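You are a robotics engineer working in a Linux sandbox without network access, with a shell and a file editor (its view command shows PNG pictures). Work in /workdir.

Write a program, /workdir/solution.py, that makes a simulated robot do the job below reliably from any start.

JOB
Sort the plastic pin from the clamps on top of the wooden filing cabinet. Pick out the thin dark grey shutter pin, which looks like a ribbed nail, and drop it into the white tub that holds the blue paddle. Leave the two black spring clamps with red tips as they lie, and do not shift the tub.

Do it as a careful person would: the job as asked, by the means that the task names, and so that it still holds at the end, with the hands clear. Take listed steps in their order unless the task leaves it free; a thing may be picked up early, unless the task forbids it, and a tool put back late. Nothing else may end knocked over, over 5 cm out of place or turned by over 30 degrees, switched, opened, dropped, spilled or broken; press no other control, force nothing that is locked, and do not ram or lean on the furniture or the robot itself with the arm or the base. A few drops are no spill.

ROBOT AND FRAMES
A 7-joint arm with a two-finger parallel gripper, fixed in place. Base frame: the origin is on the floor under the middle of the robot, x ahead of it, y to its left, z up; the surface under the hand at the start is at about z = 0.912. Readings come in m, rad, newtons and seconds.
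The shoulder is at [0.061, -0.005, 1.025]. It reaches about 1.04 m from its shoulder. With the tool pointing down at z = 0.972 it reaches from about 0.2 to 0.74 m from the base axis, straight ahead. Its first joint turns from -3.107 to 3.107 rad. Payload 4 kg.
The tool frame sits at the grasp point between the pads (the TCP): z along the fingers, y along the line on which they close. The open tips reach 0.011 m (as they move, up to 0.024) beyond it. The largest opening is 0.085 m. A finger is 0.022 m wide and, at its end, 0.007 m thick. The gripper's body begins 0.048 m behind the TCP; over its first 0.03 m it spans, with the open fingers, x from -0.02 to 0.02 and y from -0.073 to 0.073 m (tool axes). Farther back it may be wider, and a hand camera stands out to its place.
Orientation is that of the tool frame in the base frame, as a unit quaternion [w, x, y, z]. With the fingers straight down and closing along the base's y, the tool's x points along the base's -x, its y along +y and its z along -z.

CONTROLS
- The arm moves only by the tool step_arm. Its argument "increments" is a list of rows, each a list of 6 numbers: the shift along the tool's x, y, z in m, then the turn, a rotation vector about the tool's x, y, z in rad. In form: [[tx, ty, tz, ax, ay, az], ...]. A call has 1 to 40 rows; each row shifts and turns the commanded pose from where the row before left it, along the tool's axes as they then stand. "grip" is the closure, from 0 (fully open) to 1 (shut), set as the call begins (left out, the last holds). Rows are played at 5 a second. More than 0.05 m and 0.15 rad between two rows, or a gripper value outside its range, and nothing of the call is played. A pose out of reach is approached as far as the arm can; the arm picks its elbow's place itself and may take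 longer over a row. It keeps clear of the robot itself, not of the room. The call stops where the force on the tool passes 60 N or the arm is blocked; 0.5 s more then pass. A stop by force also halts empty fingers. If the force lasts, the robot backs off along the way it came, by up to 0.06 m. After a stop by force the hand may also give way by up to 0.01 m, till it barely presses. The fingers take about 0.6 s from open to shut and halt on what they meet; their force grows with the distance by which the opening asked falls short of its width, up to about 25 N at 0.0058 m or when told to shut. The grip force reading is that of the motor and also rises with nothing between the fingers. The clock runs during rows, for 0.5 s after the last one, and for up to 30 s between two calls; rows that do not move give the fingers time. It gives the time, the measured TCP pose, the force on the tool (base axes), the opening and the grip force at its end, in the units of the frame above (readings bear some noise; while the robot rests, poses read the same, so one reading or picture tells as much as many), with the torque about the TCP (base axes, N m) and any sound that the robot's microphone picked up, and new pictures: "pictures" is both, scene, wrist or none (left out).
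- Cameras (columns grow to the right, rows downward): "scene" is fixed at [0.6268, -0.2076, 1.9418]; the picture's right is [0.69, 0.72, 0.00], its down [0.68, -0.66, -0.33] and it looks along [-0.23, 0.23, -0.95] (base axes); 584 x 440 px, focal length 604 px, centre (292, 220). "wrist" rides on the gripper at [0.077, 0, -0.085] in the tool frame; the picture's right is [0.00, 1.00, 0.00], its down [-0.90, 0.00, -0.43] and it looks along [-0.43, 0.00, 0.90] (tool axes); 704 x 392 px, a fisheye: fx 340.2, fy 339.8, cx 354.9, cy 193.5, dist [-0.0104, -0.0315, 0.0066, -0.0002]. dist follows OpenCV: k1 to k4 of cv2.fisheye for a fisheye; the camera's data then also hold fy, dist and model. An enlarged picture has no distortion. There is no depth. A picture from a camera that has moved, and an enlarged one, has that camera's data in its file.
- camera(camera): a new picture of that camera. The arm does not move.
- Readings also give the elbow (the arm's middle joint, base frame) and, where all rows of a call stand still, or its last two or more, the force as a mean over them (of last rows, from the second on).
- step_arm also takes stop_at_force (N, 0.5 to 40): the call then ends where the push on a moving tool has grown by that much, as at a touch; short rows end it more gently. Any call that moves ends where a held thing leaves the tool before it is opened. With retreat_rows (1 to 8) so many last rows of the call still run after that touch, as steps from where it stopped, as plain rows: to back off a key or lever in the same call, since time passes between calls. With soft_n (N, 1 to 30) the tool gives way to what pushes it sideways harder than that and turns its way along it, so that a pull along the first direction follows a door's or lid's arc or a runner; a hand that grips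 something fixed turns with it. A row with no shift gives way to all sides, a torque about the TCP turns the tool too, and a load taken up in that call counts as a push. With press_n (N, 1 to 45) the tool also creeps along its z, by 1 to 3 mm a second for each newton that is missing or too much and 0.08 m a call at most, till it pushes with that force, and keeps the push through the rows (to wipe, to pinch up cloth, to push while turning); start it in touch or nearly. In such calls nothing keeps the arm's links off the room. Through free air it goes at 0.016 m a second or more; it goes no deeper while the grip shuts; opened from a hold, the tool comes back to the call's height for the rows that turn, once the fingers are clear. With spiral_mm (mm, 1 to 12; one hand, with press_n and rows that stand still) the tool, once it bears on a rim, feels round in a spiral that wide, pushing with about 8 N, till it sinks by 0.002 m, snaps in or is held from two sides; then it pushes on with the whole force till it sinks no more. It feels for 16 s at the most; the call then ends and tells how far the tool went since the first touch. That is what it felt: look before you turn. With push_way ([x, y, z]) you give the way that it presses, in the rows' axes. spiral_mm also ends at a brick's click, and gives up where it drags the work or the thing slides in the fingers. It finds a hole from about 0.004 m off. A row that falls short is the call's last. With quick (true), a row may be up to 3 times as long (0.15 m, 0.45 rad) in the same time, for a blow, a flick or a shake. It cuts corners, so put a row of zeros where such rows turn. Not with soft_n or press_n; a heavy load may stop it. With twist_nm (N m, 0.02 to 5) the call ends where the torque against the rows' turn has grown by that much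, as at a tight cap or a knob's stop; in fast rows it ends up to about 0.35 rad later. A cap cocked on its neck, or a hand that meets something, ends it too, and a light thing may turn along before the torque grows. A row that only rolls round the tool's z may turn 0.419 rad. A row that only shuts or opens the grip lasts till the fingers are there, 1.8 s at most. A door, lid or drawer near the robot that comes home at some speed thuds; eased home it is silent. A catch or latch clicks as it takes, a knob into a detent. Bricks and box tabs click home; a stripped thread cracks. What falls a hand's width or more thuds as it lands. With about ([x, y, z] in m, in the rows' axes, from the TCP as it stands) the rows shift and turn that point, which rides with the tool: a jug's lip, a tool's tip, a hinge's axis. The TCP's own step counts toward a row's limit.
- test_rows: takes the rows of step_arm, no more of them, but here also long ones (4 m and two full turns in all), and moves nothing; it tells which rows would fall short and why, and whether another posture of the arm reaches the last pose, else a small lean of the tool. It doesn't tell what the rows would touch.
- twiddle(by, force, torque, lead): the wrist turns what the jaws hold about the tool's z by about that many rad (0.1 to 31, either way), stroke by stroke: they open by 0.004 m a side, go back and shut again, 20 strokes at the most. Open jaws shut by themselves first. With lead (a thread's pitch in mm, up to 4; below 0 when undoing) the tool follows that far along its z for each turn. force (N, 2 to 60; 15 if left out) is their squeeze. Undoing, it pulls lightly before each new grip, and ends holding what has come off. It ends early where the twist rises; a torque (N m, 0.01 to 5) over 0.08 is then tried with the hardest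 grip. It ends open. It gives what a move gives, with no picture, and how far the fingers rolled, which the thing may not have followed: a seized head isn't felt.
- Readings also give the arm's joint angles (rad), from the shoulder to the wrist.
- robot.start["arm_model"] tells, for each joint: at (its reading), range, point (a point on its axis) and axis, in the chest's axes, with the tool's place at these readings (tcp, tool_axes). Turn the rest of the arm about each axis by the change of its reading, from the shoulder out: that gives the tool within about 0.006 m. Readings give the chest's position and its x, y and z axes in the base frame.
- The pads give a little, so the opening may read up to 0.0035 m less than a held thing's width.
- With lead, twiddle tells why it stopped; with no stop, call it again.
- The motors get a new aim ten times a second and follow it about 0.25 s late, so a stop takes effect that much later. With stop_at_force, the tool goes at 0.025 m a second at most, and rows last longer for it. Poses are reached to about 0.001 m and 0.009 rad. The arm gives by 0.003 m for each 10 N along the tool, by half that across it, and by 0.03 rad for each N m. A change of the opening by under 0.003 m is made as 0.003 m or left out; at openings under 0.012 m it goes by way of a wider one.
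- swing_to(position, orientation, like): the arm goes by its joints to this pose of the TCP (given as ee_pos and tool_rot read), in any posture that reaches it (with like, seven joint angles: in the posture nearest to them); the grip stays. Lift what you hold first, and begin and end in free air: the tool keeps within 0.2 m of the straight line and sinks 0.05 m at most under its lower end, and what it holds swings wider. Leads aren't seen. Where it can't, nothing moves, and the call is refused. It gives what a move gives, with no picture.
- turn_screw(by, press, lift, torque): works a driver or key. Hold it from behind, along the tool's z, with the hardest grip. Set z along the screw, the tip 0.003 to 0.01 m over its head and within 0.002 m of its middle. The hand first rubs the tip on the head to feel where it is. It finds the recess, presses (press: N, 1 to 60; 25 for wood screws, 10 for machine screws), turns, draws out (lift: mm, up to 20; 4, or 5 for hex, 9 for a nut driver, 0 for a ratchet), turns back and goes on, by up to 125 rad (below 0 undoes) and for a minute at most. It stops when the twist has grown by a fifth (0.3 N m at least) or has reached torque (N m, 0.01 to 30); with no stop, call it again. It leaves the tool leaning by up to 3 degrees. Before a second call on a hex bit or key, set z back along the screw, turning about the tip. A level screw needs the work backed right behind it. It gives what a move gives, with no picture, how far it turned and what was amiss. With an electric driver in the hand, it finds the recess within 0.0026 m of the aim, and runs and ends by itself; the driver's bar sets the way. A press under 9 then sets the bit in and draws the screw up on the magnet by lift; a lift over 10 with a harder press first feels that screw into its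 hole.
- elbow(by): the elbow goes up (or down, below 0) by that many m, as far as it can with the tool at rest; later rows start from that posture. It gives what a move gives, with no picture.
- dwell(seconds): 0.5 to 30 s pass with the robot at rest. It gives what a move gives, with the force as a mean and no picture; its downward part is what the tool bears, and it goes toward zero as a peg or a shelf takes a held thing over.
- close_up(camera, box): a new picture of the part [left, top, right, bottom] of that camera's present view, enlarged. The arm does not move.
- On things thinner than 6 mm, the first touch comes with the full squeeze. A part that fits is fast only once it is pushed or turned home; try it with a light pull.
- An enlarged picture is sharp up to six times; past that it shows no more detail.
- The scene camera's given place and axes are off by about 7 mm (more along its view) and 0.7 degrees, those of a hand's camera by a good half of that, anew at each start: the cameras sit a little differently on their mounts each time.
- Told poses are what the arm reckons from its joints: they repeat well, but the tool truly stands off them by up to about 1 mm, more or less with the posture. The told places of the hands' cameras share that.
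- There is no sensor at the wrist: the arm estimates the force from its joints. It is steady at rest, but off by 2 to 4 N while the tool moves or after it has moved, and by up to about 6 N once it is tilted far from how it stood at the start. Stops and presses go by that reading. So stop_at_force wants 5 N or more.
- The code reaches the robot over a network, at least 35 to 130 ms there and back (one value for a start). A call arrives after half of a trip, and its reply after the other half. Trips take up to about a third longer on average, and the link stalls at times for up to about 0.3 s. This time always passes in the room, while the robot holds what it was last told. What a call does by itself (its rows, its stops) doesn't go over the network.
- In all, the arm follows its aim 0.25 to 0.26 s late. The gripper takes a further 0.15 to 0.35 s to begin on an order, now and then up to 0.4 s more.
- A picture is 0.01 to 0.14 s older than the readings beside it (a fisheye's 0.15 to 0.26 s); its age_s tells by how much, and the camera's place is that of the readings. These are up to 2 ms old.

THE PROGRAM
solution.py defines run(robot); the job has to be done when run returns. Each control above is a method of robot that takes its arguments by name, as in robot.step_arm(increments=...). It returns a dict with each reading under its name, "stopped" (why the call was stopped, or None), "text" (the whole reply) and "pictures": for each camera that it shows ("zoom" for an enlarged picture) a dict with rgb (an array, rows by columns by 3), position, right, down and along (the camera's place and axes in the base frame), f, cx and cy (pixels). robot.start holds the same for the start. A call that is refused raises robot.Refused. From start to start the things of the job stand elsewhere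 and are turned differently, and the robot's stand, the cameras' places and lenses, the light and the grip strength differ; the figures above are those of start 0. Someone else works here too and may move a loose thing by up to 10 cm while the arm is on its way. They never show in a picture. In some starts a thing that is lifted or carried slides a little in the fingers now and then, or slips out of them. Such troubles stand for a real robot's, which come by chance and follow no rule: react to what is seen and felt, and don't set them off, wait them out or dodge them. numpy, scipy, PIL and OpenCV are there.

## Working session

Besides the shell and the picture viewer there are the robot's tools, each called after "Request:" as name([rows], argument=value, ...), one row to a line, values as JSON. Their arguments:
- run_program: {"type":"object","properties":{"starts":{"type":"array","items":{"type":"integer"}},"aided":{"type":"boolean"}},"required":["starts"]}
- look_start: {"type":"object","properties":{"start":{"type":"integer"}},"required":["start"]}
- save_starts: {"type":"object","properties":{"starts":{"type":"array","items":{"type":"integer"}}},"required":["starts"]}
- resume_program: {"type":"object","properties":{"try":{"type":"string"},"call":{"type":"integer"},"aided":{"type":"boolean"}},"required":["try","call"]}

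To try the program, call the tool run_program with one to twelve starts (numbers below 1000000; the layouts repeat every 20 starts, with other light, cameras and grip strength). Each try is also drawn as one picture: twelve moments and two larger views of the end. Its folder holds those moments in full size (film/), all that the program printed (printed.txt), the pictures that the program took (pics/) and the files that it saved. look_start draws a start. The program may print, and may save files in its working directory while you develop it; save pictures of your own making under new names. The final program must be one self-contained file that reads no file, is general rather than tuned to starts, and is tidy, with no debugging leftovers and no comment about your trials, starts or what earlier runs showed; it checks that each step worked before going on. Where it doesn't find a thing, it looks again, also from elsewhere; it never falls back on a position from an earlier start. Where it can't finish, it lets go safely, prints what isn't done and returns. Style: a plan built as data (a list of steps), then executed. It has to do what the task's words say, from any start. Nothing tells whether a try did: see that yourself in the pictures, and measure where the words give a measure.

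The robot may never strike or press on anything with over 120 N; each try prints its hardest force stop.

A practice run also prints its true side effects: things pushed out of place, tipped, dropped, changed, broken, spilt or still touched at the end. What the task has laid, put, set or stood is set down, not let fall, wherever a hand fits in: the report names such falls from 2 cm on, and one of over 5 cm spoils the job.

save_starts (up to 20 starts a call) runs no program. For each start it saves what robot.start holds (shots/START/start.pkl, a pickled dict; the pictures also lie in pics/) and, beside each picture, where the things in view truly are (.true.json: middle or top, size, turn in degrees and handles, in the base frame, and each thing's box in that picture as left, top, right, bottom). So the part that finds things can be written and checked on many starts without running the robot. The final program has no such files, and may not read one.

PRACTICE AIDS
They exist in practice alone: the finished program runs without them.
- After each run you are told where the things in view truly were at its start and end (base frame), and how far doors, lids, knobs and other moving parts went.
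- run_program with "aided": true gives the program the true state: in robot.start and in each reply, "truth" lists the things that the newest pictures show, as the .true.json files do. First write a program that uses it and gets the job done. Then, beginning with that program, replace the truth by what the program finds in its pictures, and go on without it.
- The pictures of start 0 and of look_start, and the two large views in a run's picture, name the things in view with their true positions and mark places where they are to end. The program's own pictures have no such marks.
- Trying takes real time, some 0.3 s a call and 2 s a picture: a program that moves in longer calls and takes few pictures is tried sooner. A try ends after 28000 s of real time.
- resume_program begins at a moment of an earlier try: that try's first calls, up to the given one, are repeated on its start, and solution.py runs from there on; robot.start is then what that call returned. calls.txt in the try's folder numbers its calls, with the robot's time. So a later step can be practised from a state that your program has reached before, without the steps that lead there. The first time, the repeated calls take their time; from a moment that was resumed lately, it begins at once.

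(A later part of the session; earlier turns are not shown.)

View /tmp/m_wrist0.png

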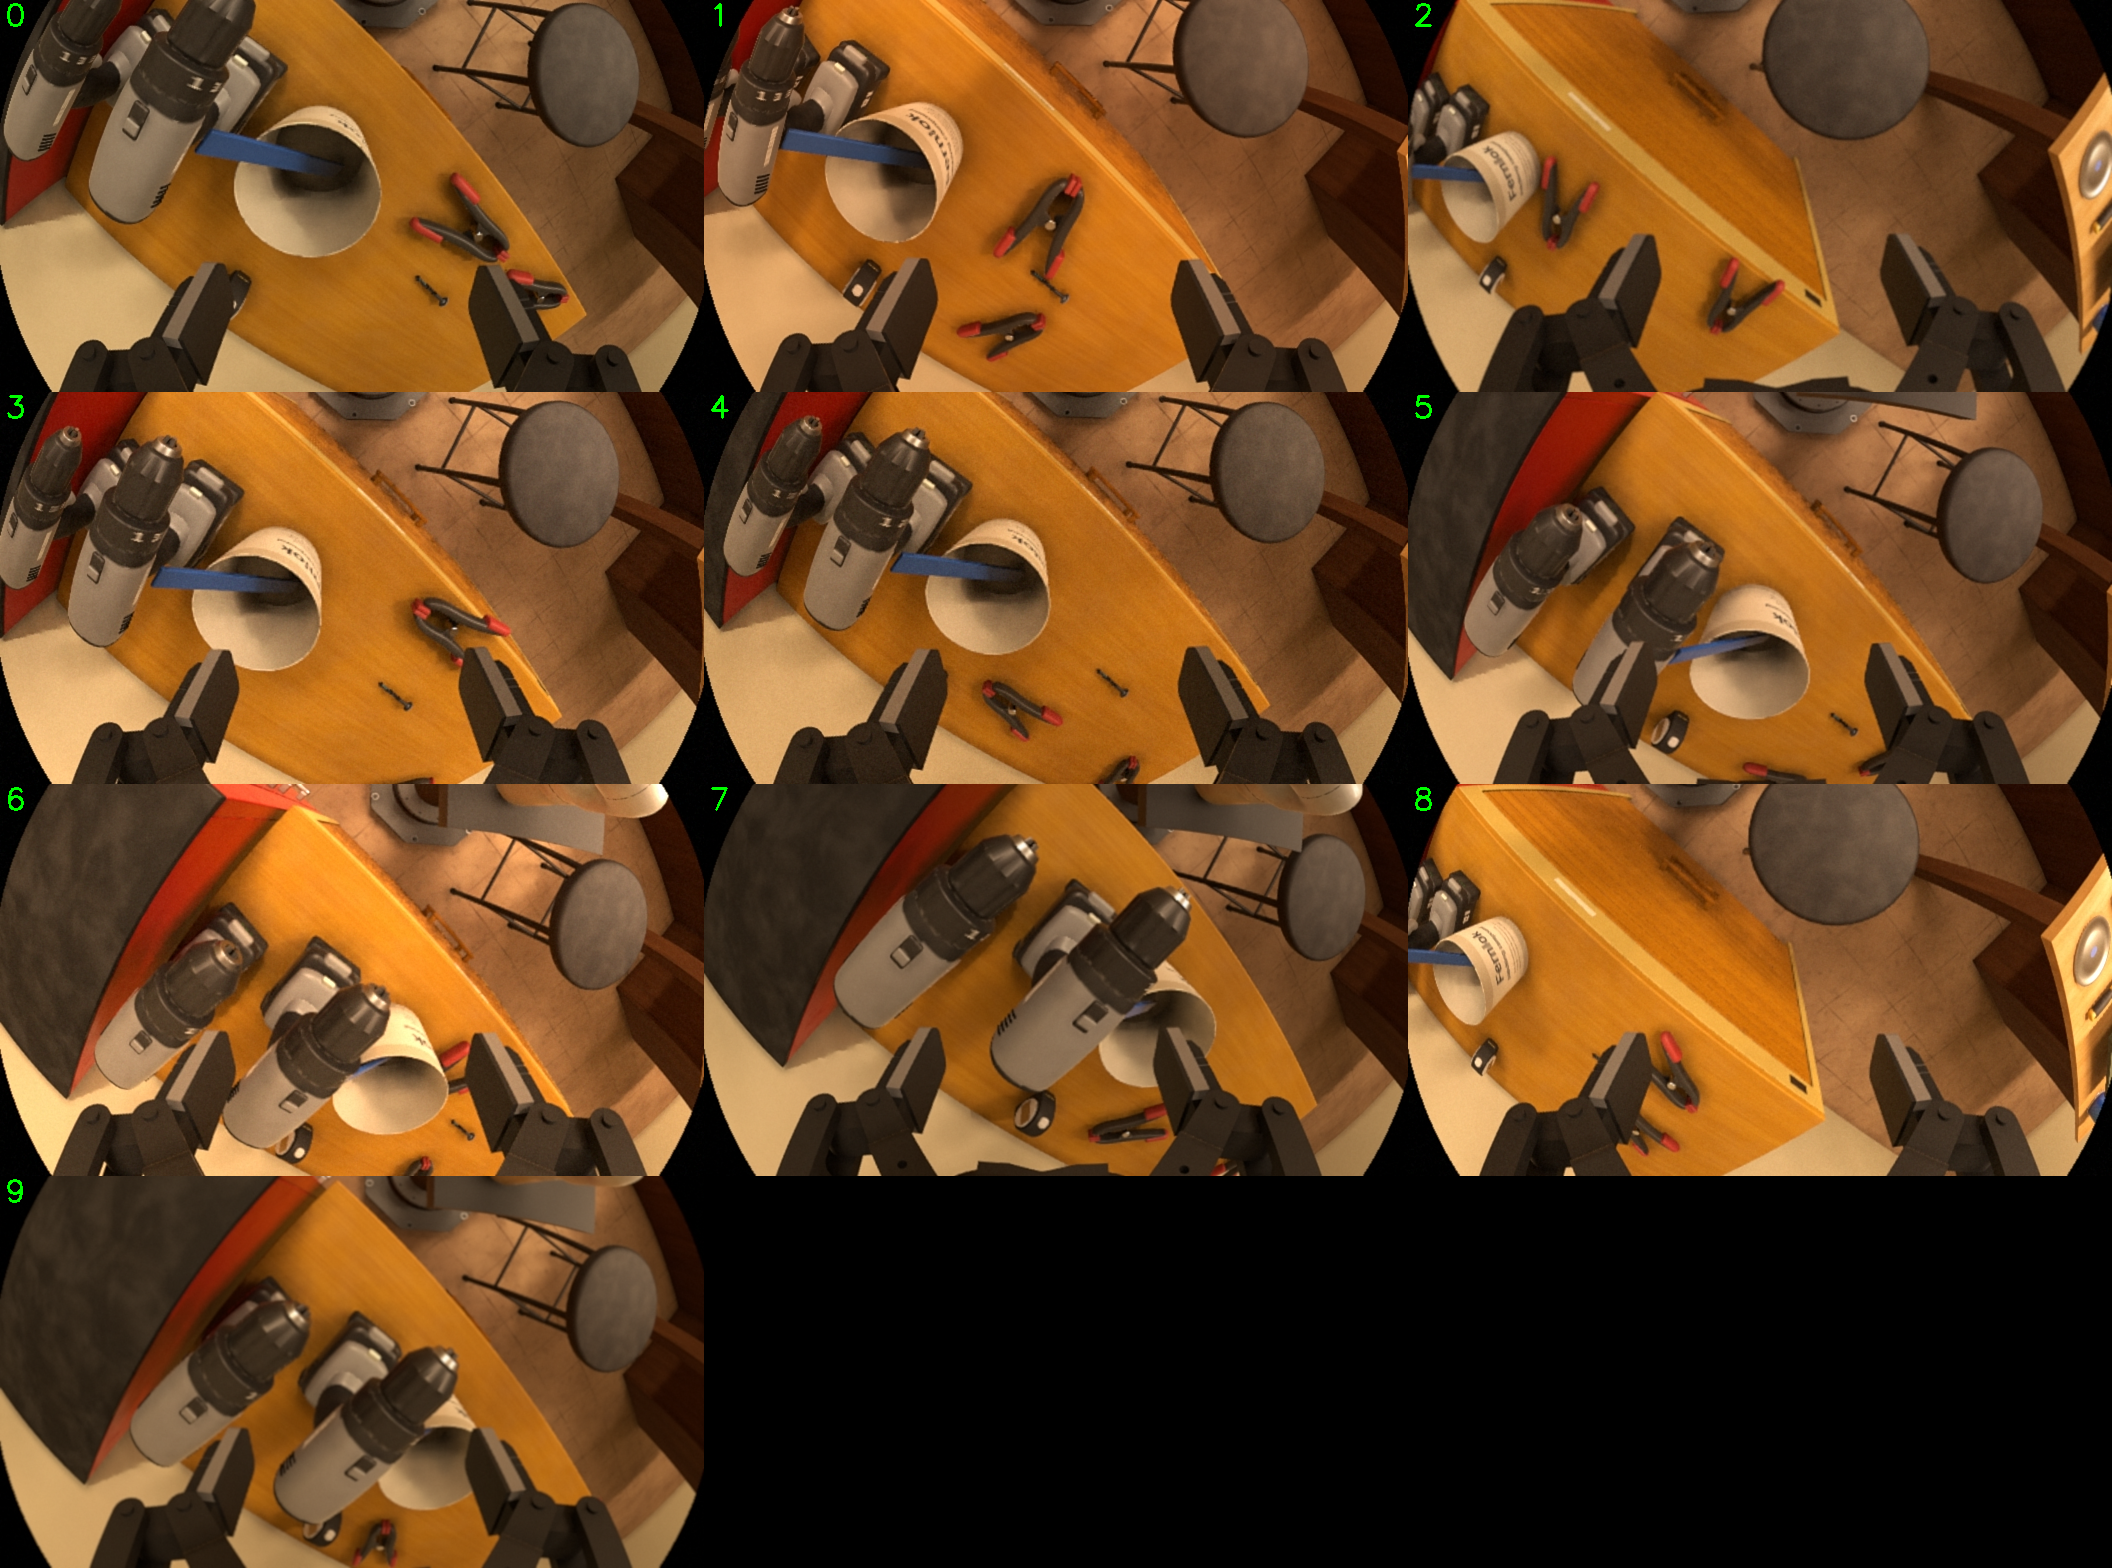

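```bash
cd /workdir; python3 -c "
import pickle,json,numpy as np
from scipy.spatial.transform import Rotation as R
np.set_printoptions(precision=4,suppress=True)
for i in range(20):
    s=pickle.load(open(f'shots/{i}/start.pkl','rb'))
    q=s['tool_rot']; M=R.from_quat([*q[1:],q[0]]).as_matrix(); w=s['pictures']['wrist']
    T=json.load(open(f'shots/{i}/pics/000_scene.true.json'))['things']
    pin=[t for t in T if t['name']=='mangled pin'][0]
    print(i,M.T@(w['position']-s['ee_pos']),M.T@w['along'],M.T@w['right'],w['cx'],w['cy'],[ (np.round(np.array(t['centre'])-pin['centre'],3).tolist(),t['yaw']) for t in T if 'clamp' in t['name']])
"
```

```text
0 [ 0.0774 -0.0003 -0.0849] [-0.4298 -0.0001  0.9029] [-0.0003  1.      0.    ] 354.9 193.5 [([0.003, 0.195, 0.007], 81.0), ([-0.129, 0.057, 0.006], 54.0)]
1 [ 0.0762 -0.0011 -0.0848] [-0.4295  0.0005  0.9032] [ 0.0009  1.     -0.0001] 354.9 193.5 [([-0.119, -0.019, 0.007], 151.0), ([0.088, -0.084, 0.006], 123.0)]
2 [ 0.0763 -0.0004 -0.0846] [-0.4299 -0.0005  0.9029] [-0.0002  1.      0.0005] 354.9 193.5 [([0.036, 0.205, 0.007], -32.0), ([-0.129, -0.056, 0.006], -32.0)]
3 [ 0.0777  0.0003 -0.0851] [-0.4305 -0.0001  0.9026] [0.001  1.     0.0007] 354.9 193.5 [([0.287, 0.028, 0.007], 117.0), ([-0.108, 0.066, 0.007], -124.0)]
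4 [ 0.0768 -0.0006 -0.0846] [-0.4298  0.0001  0.9029] [0.0015 1.     0.0007] 354.9 193.5 [([0.295, 0.031, 0.007], 168.0), ([0.073, -0.18, 0.006], -142.0)]
5 [ 0.0756  0.0007 -0.0836] [-0.43    0.0006  0.9028] [ 0.0001  1.     -0.0006] 354.9 193.5 [([0.148, 0.141, 0.007], -62.0), ([0.162, -0.11, 0.006], 77.0)]
6 [ 0.0771 -0.0009 -0.0847] [-0.4306  0.0005  0.9025] [ 0.0007  1.     -0.0003] 354.9 193.5 [([0.159, -0.09, 0.007], 170.0), ([-0.112, -0.068, 0.006], -60.0)]
7 [ 0.0753 -0.0007 -0.0803] [-0.4305  0.0017  0.9026] [ 0.001   1.     -0.0014] 354.9 193.5 [([0.264, 0.167, 0.007], 140.0), ([0.094, -0.136, 0.006], -81.0)]
8 [ 0.0766  0.0006 -0.0848] [-0.4291 -0.0003  0.9033] [-0.0002  1.      0.0001] 354.9 193.5 [([-0.004, 0.131, 0.007], 25.0), ([0.164, 0.001, 0.006], -157.0)]
9 [ 0.0763  0.0006 -0.0848] [-0.4292  0.0013  0.9032] [ 0.0004  1.     -0.0012] 354.9 193.5 [([0.129, 0.264, 0.007], -70.0), ([0.087, -0.225, 0.006], 173.0)]
10 [ 0.0766 -0.0007 -0.0848] [-0.4312 -0.0004  0.9023] [-0.0006  1.      0.0001] 354.9 193.5 [([-0.053, 0.08, 0.007], 8.0), ([-0.079, -0.225, 0.006], -129.0)]
11 [ 0.0777  0.0005 -0.0848] [-0.4306 -0.0012  0.9026] [-0.0001  1.      0.0013] 354.9 193.5 [([0.158, 0.156, 0.007], -93.0), ([0.083, -0.125, 0.006], -148.0)]
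12 [ 0.076  -0.0001 -0.0846] [-0.429   0.0003  0.9033] [-0.0001  1.     -0.0004] 354.9 193.5 [([0.107, 0.059, 0.007], -32.0), ([0.009, -0.162, 0.006], -29.0)]
13 [ 0.0765  0.0006 -0.0847] [-0.4316  0.0003  0.9021] [-0.0014  1.     -0.0009] 354.9 193.5 [([0.061, 0.094, 0.007], 161.0), ([0.03, -0.16, 0.006], -10.0)]
14 [ 0.0772 -0.0008 -0.085 ] [-0.4295  0.0011  0.9031] [ 0.0004  1.     -0.001 ] 354.9 193.5 [([0.285, -0.094, 0.007], -118.0), ([0.014, -0.161, 0.006], 53.0)]
15 [ 0.0759 -0.     -0.0847] [-0.4305  0.0015  0.9026] [-0.0007  1.     -0.002 ] 354.9 193.5 [([0.156, 0.153, 0.007], 5.0), ([-0.068, 0.051, 0.006], -118.0)]
16 [ 0.0771  0.0009 -0.0848] [-0.4294 -0.0007  0.9031] [-0.0032  1.     -0.0007] 354.9 193.5 [([0.201, -0.1, 0.007], 46.0), ([0.036, 0.107, 0.006], 118.0)]
17 [ 0.0781  0.0002 -0.0851] [-0.4312  0.0012  0.9023] [ 0.0024  1.     -0.0002] 354.9 193.5 [([0.131, 0.257, 0.007], 15.0), ([-0.126, -0.071, 0.006], -45.0)]
18 [ 0.0764 -0.0002 -0.0845] [-0.4289  0.0001  0.9033] [0.0007 1.     0.0002] 354.9 193.5 [([0.17, -0.071, 0.007], 123.0), ([0.058, -0.201, 0.006], -95.0)]
19 [ 0.0762 -0.0004 -0.0848] [-0.4306  0.001   0.9026] [-0.0005  1.     -0.0014] 354.9 193.5 [([0.152, 0.081, 0.007], 11.0), ([-0.154, 0.03, 0.006], 47.0)]
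```

```bash
cd /workdir; mkdir -p dev; cat > solution.py <<'EOF'
import numpy as np, pickle
from scipy.spatial.transform import Rotation as Rot

def rot(q): return Rot.from_quat([*q[1:], q[0]]).as_matrix()
def down(yaw):
    x=np.array([np.cos(yaw),np.sin(yaw),0]); z=np.array([0,0,-1.]); return np.column_stack([x,np.cross(z,x),z])
def wrap(a): return (a+np.pi)%(2*np.pi)-np.pi

def run(robot):
    st={'r':robot.start}; log=[]
    def keep(tag,r):
        log.append((tag,r)); print('==',tag); print(r['text'][:900])
    def pose(): return np.array(st['r']['ee_pos']), rot(st['r']['tool_rot'])
    def rows_to(p,yaw,step=0.03):
        p0,R0=pose(); y0=np.arctan2(R0[1,0],R0[0,0]); q7=st['r']['joint angles'][6]
        az=lambda v: np.arctan2(v[1],v[0]-0.06)
        d=wrap(yaw-y0); q=q7+d-(az(p)-az(p0)); d+=wrap(q)-q
        n=int(max(1,np.ceil(np.linalg.norm(p-p0)/step),np.ceil(abs(d)/0.14)))
        rows=[];pp,RR=p0,R0
        for k in range(1,n+1):
            pk=p0+(p-p0)*k/n; Rk=down(y0+d*k/n)
            rows.append([*(RR.T@(pk-pp)),*Rot.from_matrix(RR.T@Rk).as_rotvec()]); pp,RR=pk,Rk
        return [[float(v) for v in r] for r in rows]
    def go(tag,p,yaw,step=0.03,**kw):
        rows=rows_to(np.array(p,float),yaw,step)
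        print('TEST',robot.test_rows(increments=rows[:40]))
        for i in range(0,len(rows),40):
            st['r']=robot.step_arm(increments=rows[i:i+40],**kw)
        keep(tag,st['r'])
    def grip(tag,g,**kw):
        st['r']=robot.step_arm(increments=[[0]*6],grip=g,**kw); keep(tag,st['r'])
    def pics(tag,zoom=True):
        keep(tag+'_w',robot.camera(camera='wrist'))
        if zoom: keep(tag+'_z',robot.close_up(camera='wrist',box=[205,110,505,330]))
    T={t['name']:t for t in robot.start['truth']}
    print(robot.start['truth'])
    pin=np.array(T['mangled pin']['centre']); tub=np.array(T['old compound tub']['centre'])
    yaw=np.radians(T['mangled pin']['yaw']-90)
    u=np.array([np.cos(yaw),np.sin(yaw),0])
    b=T['mangled pin']['box']; cx,cy=(b[0]+b[2])//2,(b[1]+b[3])//2
    keep('scene_zoom',robot.close_up(camera='scene',box=[cx-73,cy-55,cx+73,cy+55]))
    go('over',[pin[0]-0.07,pin[1]-0.02,1.2],yaw); pics('over')
    go('hover',[pin[0],pin[1],1.03],yaw); pics('hover')
    for g in (0.3,0.5,0.6,0.7,0.8): grip('g%s'%g,g)
    grip('g',0.65)
    go('low',[pin[0],pin[1],0.975],yaw); pics('low')
    go('touch',[pin[0],pin[1],0.925],yaw,step=0.004,stop_at_force=6); pics('touch')
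    p,_=pose()
    go('up',p+[0,0,0.002],yaw)
    grip('close',1.0); pics('closed')
    go('lift',[pin[0],pin[1],1.0],yaw); pics('lift')
    go('lift2',[pin[0]-0.04,pin[1]-0.04,1.1],yaw)
    d=tub+0.012*u
    go('abovetub',[d[0],d[1],1.13],yaw); pics('abovetub')
    keep('scene',robot.camera(camera='scene'))
    go('intub',[d[0],d[1],1.03],yaw,step=0.01,stop_at_force=6); pics('intub')
    grip('release',0.65); pics('released')
    go('out',[d[0],d[1],1.13],yaw); grip('open',0); pics('out')
    pickle.dump(log,open('log.pkl','wb'))
EOF
```

```text
(no output)
```

Request:
run_program(starts=[0], aided=true)

```text
start 0: the program crashed; ended at 0 s after 0 calls; force stops 0; side effects: none; picture: runs/002_start0/film.png
truly, at the start (base frame, m): mangled pin middle [0.633, 0.026, 0.918], turned 135.0 degrees; old compound tub middle [0.417, -0.134, 0.975], turned -155.0 degrees; spring clamp middle [0.636, 0.221, 0.925], turned 81.0 degrees; spring clamp middle [0.504, 0.083, 0.924], turned 54.0 degrees; plastic paint paddle middle [0.396, -0.156, 1.002], turned 134.0 degrees; cordless drill middle [0.322, -0.222, 1.023], turned 140.0 degrees; cordless drill middle [0.275, -0.339, 1.023], turned 127.0 degrees; tape measure middle [0.637, -0.283, 0.945], turned 135.0 degrees
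truly, at the end (base frame, m): mangled pin middle [0.633, 0.026, 0.918], turned 135.0 degrees; old compound tub middle [0.417, -0.134, 0.975], turned -155.0 degrees; spring clamp middle [0.636, 0.221, 0.925], turned 81.0 degrees; spring clamp middle [0.504, 0.083, 0.924], turned 54.0 degrees; plastic paint paddle middle [0.396, -0.156, 1.002], turned 134.0 degrees; cordless drill middle [0.322, -0.222, 1.023], turned 140.0 degrees; cordless drill middle [0.275, -0.339, 1.023], turned 127.0 degrees; tape measure middle [0.637, -0.283, 0.945], turned 135.0 degrees
[{'name': 'mangled pin', 'centre': [0.633, 0.026, 0.918], 'size': [0.018, 0.018, 0.076], 'yaw': 135.0, 'tilt': 86, 'foot_top_z': [0.904, 0.932]}, {'name': 'old compound tub', 'centre': [0.417, -0.134, 0.975], 'size': [0.132, 0.129, 0.125], 'yaw': -155.0, 'tilt': 0, 'foot_top_z': [0.912, 1.037]}, {'name': 'spring clamp', 'centre': [0.636, 0.221, 0.925], 'size': [0.152, 0.043, 0.023], 'yaw': 81.0, 'tilt': 1, 'foot_top_z': [0.911, 0.938], 'handles': [[0.652, 0.182, 0.924]]}, {'name': 'spring clamp', 'centre': [0.504, 0.083, 0.924], 'size': [0.152, 0.043, 0.023], 'yaw': 54.0, 'tilt': 2, 'foot_top_z': [0.911, 0.938], 'handles': [[0.5, 0.04, 0.923]]}, {'name': 'plastic paint paddle', 'centre': [0.396, -0.156, 1.002], 'size': [0.024, 0.005, 0.21], 'yaw': 134.0, 'tilt': 37, 'foot_top_z': [0.916, 1.087]}, {'name': 'cordless drill', 'centre': [0.322, -0.222, 1.023], 'size': [0.186, 0.075, 0.222], 'yaw': 140.0, 'tilt': 0, 'foot_top_z': [0.912, 1.134], 'handles': [[0.352, -0.247, 1.018]]}, {'name': 'cordless drill', 'centre': [0.275, -0.339, 1.023], 'size': [0.186, 0.075, 0.222], 'yaw': 127.0, 'tilt': 0, 'foot_top_z': [0.912, 1.134], 'handles': [[0.298, -0.371, 1.018]]}, {'name': 'tape measure', 'centre': [0.637, -0.283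, 0.945], 'size': [0.072, 0.032, 0.067], 'yaw': 135.0, 'tilt': 1, 'foot_top_z': [0.912, 0.979]}]
Traceback (most recent call last):
  File "solution.py", line 40, in run
    b=T['mangled pin']['box']; cx,cy=(b[0]+b[2])//2,(b[1]+b[3])//2
      ~~~~~~~~~~~~~~~~^^^^^^^
KeyError: 'box'
```

```bash
cd /workdir; python3 - <<'EOF'
s=open('solution.py').read()
s=s.replace("b=T['mangled pin']['box']; cx,cy=(b[0]+b[2])//2,(b[1]+b[3])//2","c=robot.start['pictures']['scene']; v=pin-c['position']; cx=int(c['cx']+c['f']*(v@c['right'])/(v@c['along'])); cy=int(c['cy']+c['f']*(v@c['down'])/(v@c['along']))")
s=s.replace("    print(robot.start['truth'])\n","").replace("print(r['text'][:900])","print(r['text'][:420].replace('\\n',' | '))")
open('solution.py','w').write(s)
EOF
```

```text
(no output)
```

Request:
run_program(starts=[0], aided=true)

```text
start 0: the program ran to its end; ended at 39 s after 51 calls; force stops 0; side effects: none; picture: runs/003_start0/film.png
truly, at the start (base frame, m): mangled pin middle [0.633, 0.026, 0.918], turned 135.0 degrees; old compound tub middle [0.417, -0.134, 0.975], turned -155.0 degrees; spring clamp middle [0.636, 0.221, 0.925], turned 81.0 degrees; spring clamp middle [0.504, 0.083, 0.924], turned 54.0 degrees; plastic paint paddle middle [0.396, -0.156, 1.002], turned 134.0 degrees; cordless drill middle [0.322, -0.222, 1.023], turned 140.0 degrees; cordless drill middle [0.275, -0.339, 1.023], turned 127.0 degrees; tape measure middle [0.637, -0.283, 0.945], turned 135.0 degrees
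truly, at the end (base frame, m): mangled pin middle [0.448, -0.139, 0.927], turned 169.0 degrees; old compound tub middle [0.417, -0.134, 0.975], turned -155.0 degrees; spring clamp middle [0.636, 0.221, 0.925], turned 81.0 degrees; spring clamp middle [0.504, 0.083, 0.924], turned 54.0 degrees; plastic paint paddle middle [0.395, -0.156, 1.002], turned 134.0 degrees; cordless drill middle [0.322, -0.222, 1.023], turned 140.0 degrees; cordless drill middle [0.275, -0.339, 1.023], turned 127.0 degrees; tape measure middle [0.637, -0.283, 0.945], turned 135.0 degrees
t axes: [[
== released_w
taken
== released_z
2.04 times; it has an f, cx and cy of its own
TEST {'stopped': None, 'text': 'every row is in reach', 'every row is in reach': '', 'truth': [{'name': 'mangled pin', 'centre': [0.448, -0.139, 0.927], 'size': [0.018, 0.018, 0.076], 'yaw': 169.0, 'tilt': 92, 'foot_top_z': [0.916, 0.939]}, {'name': 'old compound tub', 'centre': [0.417, -0.134, 0.975], 'size': [0.132, 0.129, 0.125], 'yaw': -155.0, 'tilt': 0, 'foot_top_z': [0.912, 1.037]}, {'name': 'spring clamp', 'centre': [0.636, 0.221, 0.925], 'size': [0.152, 0.043, 0.023], 'yaw': 81.0, 'tilt': 1, 'foot_top_z': [0.911, 0.938], 'handles': [[0.652, 0.182, 0.924]]}, {'name': 'spring clamp', 'centre': [0.504, 0.083, 0.924], 'size': [0.152, 0.043, 0.023], 'yaw': 54.0, 'tilt': 2, 'foot_top_z': [0.911, 0.938], 'handles': [[0.5, 0.04, 0.923]]}, {'name': 'plastic paint paddle', 'centre': [0.395, -0.156, 1.002], 'size': [0.024, 0.005, 0.21], 'yaw': 134.0, 'tilt': 37, 'foot_top_z': [0.916, 1.087]}, {'name': 'cordless drill', 'centre': [0.322, -0.222, 1.023], 'size': [0.186, 0.075, 0.222], 'yaw': 140.0, 'tilt': 0, 'foot_top_z': [0.912, 1.134], 'handles': [[0.352, -0.247, 1.018]]}, {'name': 'cordless drill', 'centre': [0.275, -0.339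, 1.023], 'size': [0.186, 0.075, 0.222], 'yaw': 127.0, 'tilt': 0, 'foot_top_z': [0.912, 1.134], 'handles': [[0.298, -0.371, 1.018]]}, {'name': 'tape measure', 'centre': [0.637, -0.283, 0.945], 'size': [0.072, 0.032, 0.067], 'yaw': 135.0, 'tilt': 1, 'foot_top_z': [0.912, 0.979]}], 'pictures': {}}
== out
time_s: 37.4 | ee_pos: [0.4256, -0.1255, 1.1302] | tool_rot: [0.002, 0.924, 0.382, 0.001] | wrist_force: [-0.5, -1.1, 0.8] | ft_torque: [0.12, 0.0, 0.0] | finger_gap: 0.03 | finger_force: 0.0 | joint angles: [-0.361, 0.169, -0.037, 1.401, 0.009, 1.566, 1.11] | elbow: [0.124, -0.03, 1.4402] | joints allow a turn about the tool's z of: [4.189, -1.92] | chest position: [-0.0, 0.0001, 1.0246] | chest axes: [[1.0, 0.0, 0.0], [0.0, 1.0, 0.0], [
== open
time_s: 39.2 | ee_pos: [0.4254, -0.1253, 1.1303] | tool_rot: [0.002, 0.924, 0.382, 0.001] | wrist_force: [-0.3, -0.6, 2.2] | mean force: [-0.37, -0.7, 2.17] | ft_torque: [0.08, 0.0, -0.02] | finger_gap: 0.0853 | finger_force: 0.1 | joint angles: [-0.361, 0.171, -0.037, 1.4, 0.009, 1.567, 1.11] | elbow: [0.1251, -0.03, 1.4399] | joints allow a turn about the tool's z of: [4.189, -1.92] | chest position: [-0.0, 0.0001, 1.0246] | chest axes: [
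== out_w
taken
== out_z
2.04 times; it has an f, cx and cy of its own
```

View /workdir/runs/003_start0/film.png

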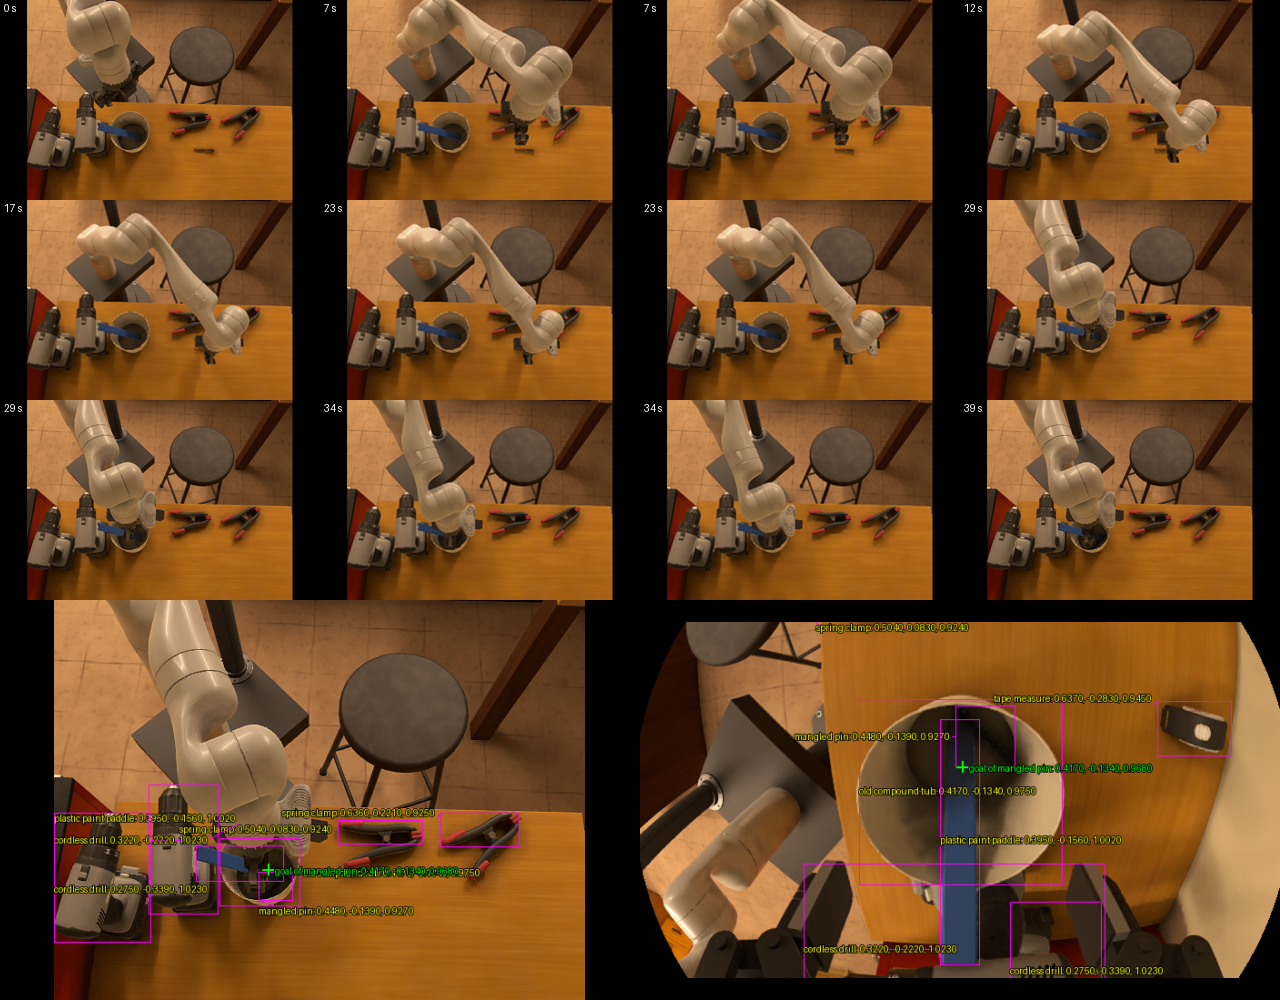

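```bash
cd /workdir; ls runs/003_start0 runs/003_start0/pics | head -80 | tr '\n' ' '; python3 -c "
import pickle,glob
L=pickle.load(open(glob.glob('runs/003_start0/**/log.pkl',recursive=True)[0],'rb'))
for t,r in L:
    if 'ee_pos' in r: print(t,r['time_s'],r['ee_pos'],r['wrist_force'],r['finger_gap'],r['finger_force'],r['stopped'],r['joint angles'],[k for k in r if k not in L[1][1]])
print(dict(L)['release']['text']);print(dict(L)['touch']['text']); print(dict(L)['out_z']['pictures']['zoom'].keys(), dict(L)['out_z']['pictures']['zoom']['rgb'].shape, dict(L)['out_w'].keys())
"; grep -o "TEST.\{0,200\}" runs/003_start0/printed.txt | cut -c1-100
```

```text
runs/003_start0: calls.txt film film.png log.pkl pics printed.txt solution.py  runs/003_start0/pics: 000_scene.json 000_scene.png 000_wrist.json 000_wrist.png 001_zoom.json 001_zoom.png 005_wrist.json 005_wrist.png 006_zoom.json 006_zoom.png 009_wrist.json 009_wrist.png 010_zoom.json 010_zoom.png 020_wrist.json 020_wrist.png 021_zoom.json 021_zoom.png 025_wrist.json 025_wrist.png 026_zoom.json 026_zoom.png 031_wrist.json 031_wrist.png 032_zoom.json 032_zoom.png 035_wrist.json 035_wrist.png 036_zoom.json 036_zoom.png 042_wrist.json 042_wrist.png 043_zoom.json 043_zoom.png 044_scene.json 044_scene.png 048_wrist.json 048_wrist.png 049_zoom.json 049_zoom.png 051_wrist.json 051_wrist.png 052_zoom.json 052_zoom.png 056_wrist.json 056_wrist.png 057_zoom.json 057_zoom.png over 6.5 [0.5628, 0.0065, 1.2007] [-1.9, -0.6, 2.4] 0.0853 0.1 None [-0.021, 0.536, -0.08, 0.635, 0.042, 1.972, 0.756] []
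hover 8.7 [0.633, 0.0258, 1.0302] [-0.3, -1.0, 1.7] 0.0853 0.0 None [0.003, 0.67, -0.084, 0.953, 0.051, 1.522, 0.712] []
g0.3 10.1 [0.6328, 0.0254, 1.0298] [0.4, -0.9, 1.5] 0.06 0.0 None [0.003, 0.668, -0.084, 0.956, 0.051, 1.518, 0.712] ['mean force']
g0.5 11.2 [0.6328, 0.0254, 1.0297] [0.4, -1.0, 1.4] 0.042 0.0 None [0.003, 0.668, -0.084, 0.956, 0.051, 1.518, 0.712] ['mean force']
g0.6 12.4 [0.6328, 0.0255, 1.0298] [0.5, -0.9, 1.4] 0.034 0.1 None [0.003, 0.668, -0.084, 0.956, 0.051, 1.518, 0.712] ['mean force']
g0.7 13.6 [0.6328, 0.0255, 1.0298] [0.4, -1.0, 1.4] 0.0252 0.1 None [0.003, 0.668, -0.084, 0.956, 0.051, 1.518, 0.712] ['mean force']
g0.8 14.8 [0.6328, 0.0255, 1.0297] [0.5, -1.0, 1.4] 0.0172 0.1 None [0.003, 0.668, -0.084, 0.956, 0.051, 1.518, 0.712] ['mean force']
g 16.0 [0.6328, 0.0255, 1.0297] [0.5, -1.0, 1.3] 0.03 0.1 None [0.003, 0.668, -0.084, 0.956, 0.051, 1.518, 0.712] ['mean force']
low 17.0 [0.633, 0.0259, 0.9756] [0.8, 1.0, 2.0] 0.03 0.0 None [0.003, 0.688, -0.084, 1.096, 0.058, 1.358, 0.703] []
touch 20.4 [0.6334, 0.0259, 0.9349] [-0.7, -1.1, 3.8] 0.03 0.0 stopped in row 12: the force on the tool changed by as much as was asked; the commanded pose now lies on the row's line, as far along as the tool got [-0.002, 0.721, -0.086, 1.168, 0.058, 1.258, 0.703] ['stopped in row 12']
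up 21.5 [0.6335, 0.0263, 0.9373] [-0.4, 0.1, 0.1] 0.03 0.1 None [0.003, 0.712, -0.084, 1.173, 0.063, 1.253, 0.7] []
close 22.8 [0.6332, 0.026, 0.9369] [-0.7, 0.5, 0.9] 0.0068 24.0 None [0.002, 0.712, -0.084, 1.176, 0.063, 1.251, 0.7] ['mean force']
lift 24.2 [0.6331, 0.026, 1.0005] [0.5, 0.3, 1.3] 0.0068 24.3 None [0.0, 0.681, -0.089, 1.03, 0.054, 1.438, 0.709] []
lift2 25.9 [0.593, -0.0144, 1.0993] [-1.1, 0.2, 0.5] 0.0068 24.7 None [-0.073, 0.553, -0.091, 0.937, 0.045, 1.653, 0.785] []
abovetub 28.7 [0.4257, -0.1242, 1.1308] [-0.8, 1.7, 1.2] 0.0068 25.1 None [-0.363, 0.171, -0.042, 1.396, 0.009, 1.571, 1.107] []
intub 34.4 [0.4244, -0.1264, 1.0294] [0.5, 0.4, 2.4] 0.0068 24.7 None [-0.368, 0.208, -0.04, 1.679, 0.01, 1.251, 1.11] []
release 35.8 [0.4244, -0.1261, 1.0298] [0.1, 0.2, 1.5] 0.03 0.1 None [-0.37, 0.213, -0.04, 1.672, 0.007, 1.262, 1.114] ['mean force']
out 37.4 [0.4256, -0.1255, 1.1302] [-0.5, -1.1, 0.8] 0.03 0.0 None [-0.361, 0.169, -0.037, 1.401, 0.009, 1.566, 1.11] []
open 39.2 [0.4254, -0.1253, 1.1303] [-0.3, -0.6, 2.2] 0.0853 0.1 None [-0.361, 0.171, -0.037, 1.4, 0.009, 1.567, 1.11] ['mean force']
time_s: 35.8
ee_pos: [0.4244, -0.1261, 1.0298]
tool_rot: [-0.002, 0.924, 0.382, -0.001]
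wrist_force: [0.1, 0.2, 1.5]
mean force: [0.13, 0.37, 1.72]
ft_torque: [0.16, 0.22, 0.25]
finger_gap: 0.03
finger_force: 0.1
joint angles: [-0.37, 0.213, -0.04, 1.672, 0.007, 1.262, 1.114]
elbow: [0.1409, -0.037, 1.436]
joints allow a turn about the tool's z of: [4.363, -2.094]
chest position: [-0.0, 0.0001, 1.0246]
chest axes: [[1.0, 0.0, 0.0], [0.0, 1.0, 0.0], [0.0, 0.0, 1.0]]
time_s: 20.4
ee_pos: [0.6334, 0.0259, 0.9349]
tool_rot: [-0.002, 0.924, 0.383, -0.001]
wrist_force: [-0.7, -1.1, 3.8]
ft_torque: [0.35, 0.09, 0.2]
finger_gap: 0.03
finger_force: 0.0
joint angles: [-0.002, 0.721, -0.086, 1.168, 0.058, 1.258, 0.703]
elbow: [0.337, -0.006, 1.3409]
joints allow a turn about the tool's z of: [4.363, -2.793]
chest position: [-0.0, 0.0001, 1.0246]
chest axes: [[1.0, 0.0, 0.0], [0.0, 1.0, 0.0], [0.0, 0.0, 1.0]]
stopped in row 12: the force on the tool changed by as much as was asked; the commanded pose now lies on the row's line, as far along as the tool got
dict_keys(['position', 'right', 'down', 'along', 'f', 'cx', 'cy', 'age_s', 'rgb']) (704, 704, 3) dict_keys(['stopped', 'text', 'taken', 'truth', 'pictures'])
TEST {'stopped': None, 'text': 'every row is in reach', 'every row is in reach': '', 'truth': [{'nam
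TEST {'stopped': None, 'text': 'every row is in reach', 'every row is in reach': '', 'truth': [{'nam
TEST {'stopped': None, 'text': 'every row is in reach', 'every row is in reach': '', 'truth': [{'nam
TEST {'stopped': None, 'text': 'every row is in reach', 'every row is in reach': '', 'truth': [{'nam
TEST {'stopped': None, 'text': 'every row is in reach', 'every row is in reach': '', 'truth': [{'nam
TEST {'stopped': None, 'text': 'every row is in reach', 'every row is in reach': '', 'truth': [{'nam
TEST {'stopped': None, 'text': 'every row is in reach', 'every row is in reach': '', 'truth': [{'nam
TEST {'stopped': None, 'text': 'every row is in reach', 'every row is in reach': '', 'truth': [{'nam
TEST {'stopped': None, 'text': 'every row is in reach', 'every row is in reach': '', 'truth': [{'nam
TEST {'stopped': None, 'text': 'every row is in reach', 'every row is in reach': '', 'truth': [{'nam
```

```bash
cd /workdir; python3 -c "
import cv2,numpy as np,glob
P='runs/003_start0/pics/'
w=[cv2.imread(f) for f in sorted(glob.glob(P+'*_wrist.png'))[1:]]
cv2.imwrite('/tmp/a.png',np.vstack([np.hstack(w[r*3:r*3+3]) for r in range(3)]))
z=[cv2.resize(cv2.imread(f),(480,480),interpolation=cv2.INTER_AREA) for f in sorted(glob.glob(P+'*_zoom.png'))]
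z+=[z[0]*0]*2
cv2.imwrite('/tmp/b.png',np.vstack([np.hstack(z[r*4:r*4+4]) for r in range(3)]))
print([cv2.imread(f).shape for f in sorted(glob.glob(P+'*_zoom.png'))])
"; cat runs/003_start0/pics/001_zoom.json runs/003_start0/pics/01*_zoom.json runs/003_start0/pics/009_wrist.json
```

```text
[(440, 584, 3), (704, 704, 3), (704, 704, 3), (704, 704, 3), (704, 704, 3), (704, 704, 3), (704, 704, 3), (704, 704, 3), (704, 704, 3), (704, 704, 3), (704, 704, 3)]
{"position": [0.6268, -0.2076, 1.9418], "right": [0.6936, 0.7203, 0.0], "down": [0.681, -0.6558, -0.3258], "along": [-0.2347, 0.226, -0.9454], "f": 2417.8, "cx": -116.0, "cy": -216.0, "age_s": 0.019}{"position": [0.6865, 0.0793, 1.1145], "right": [0.7067, -0.7076, -0.0021], "down": [-0.6383, -0.6387, 0.4298], "along": [-0.3054, -0.3024, -0.9029], "f": 694.8, "cx": 351.6, "cy": 285.3, "age_s": 0.199}{"position": [0.6865, 0.0794, 1.1146], "right": [0.7068, -0.7074, -0.0021], "down": [-0.6381, -0.6387, 0.43], "along": [-0.3055, -0.3026, -0.9028], "f": 340.2, "cx": 354.9, "cy": 193.5, "fy": 339.8, "dist": [-0.0104, -0.0315, 0.0066, -0.0002], "model": "fisheye", "age_s": 0.186}
```

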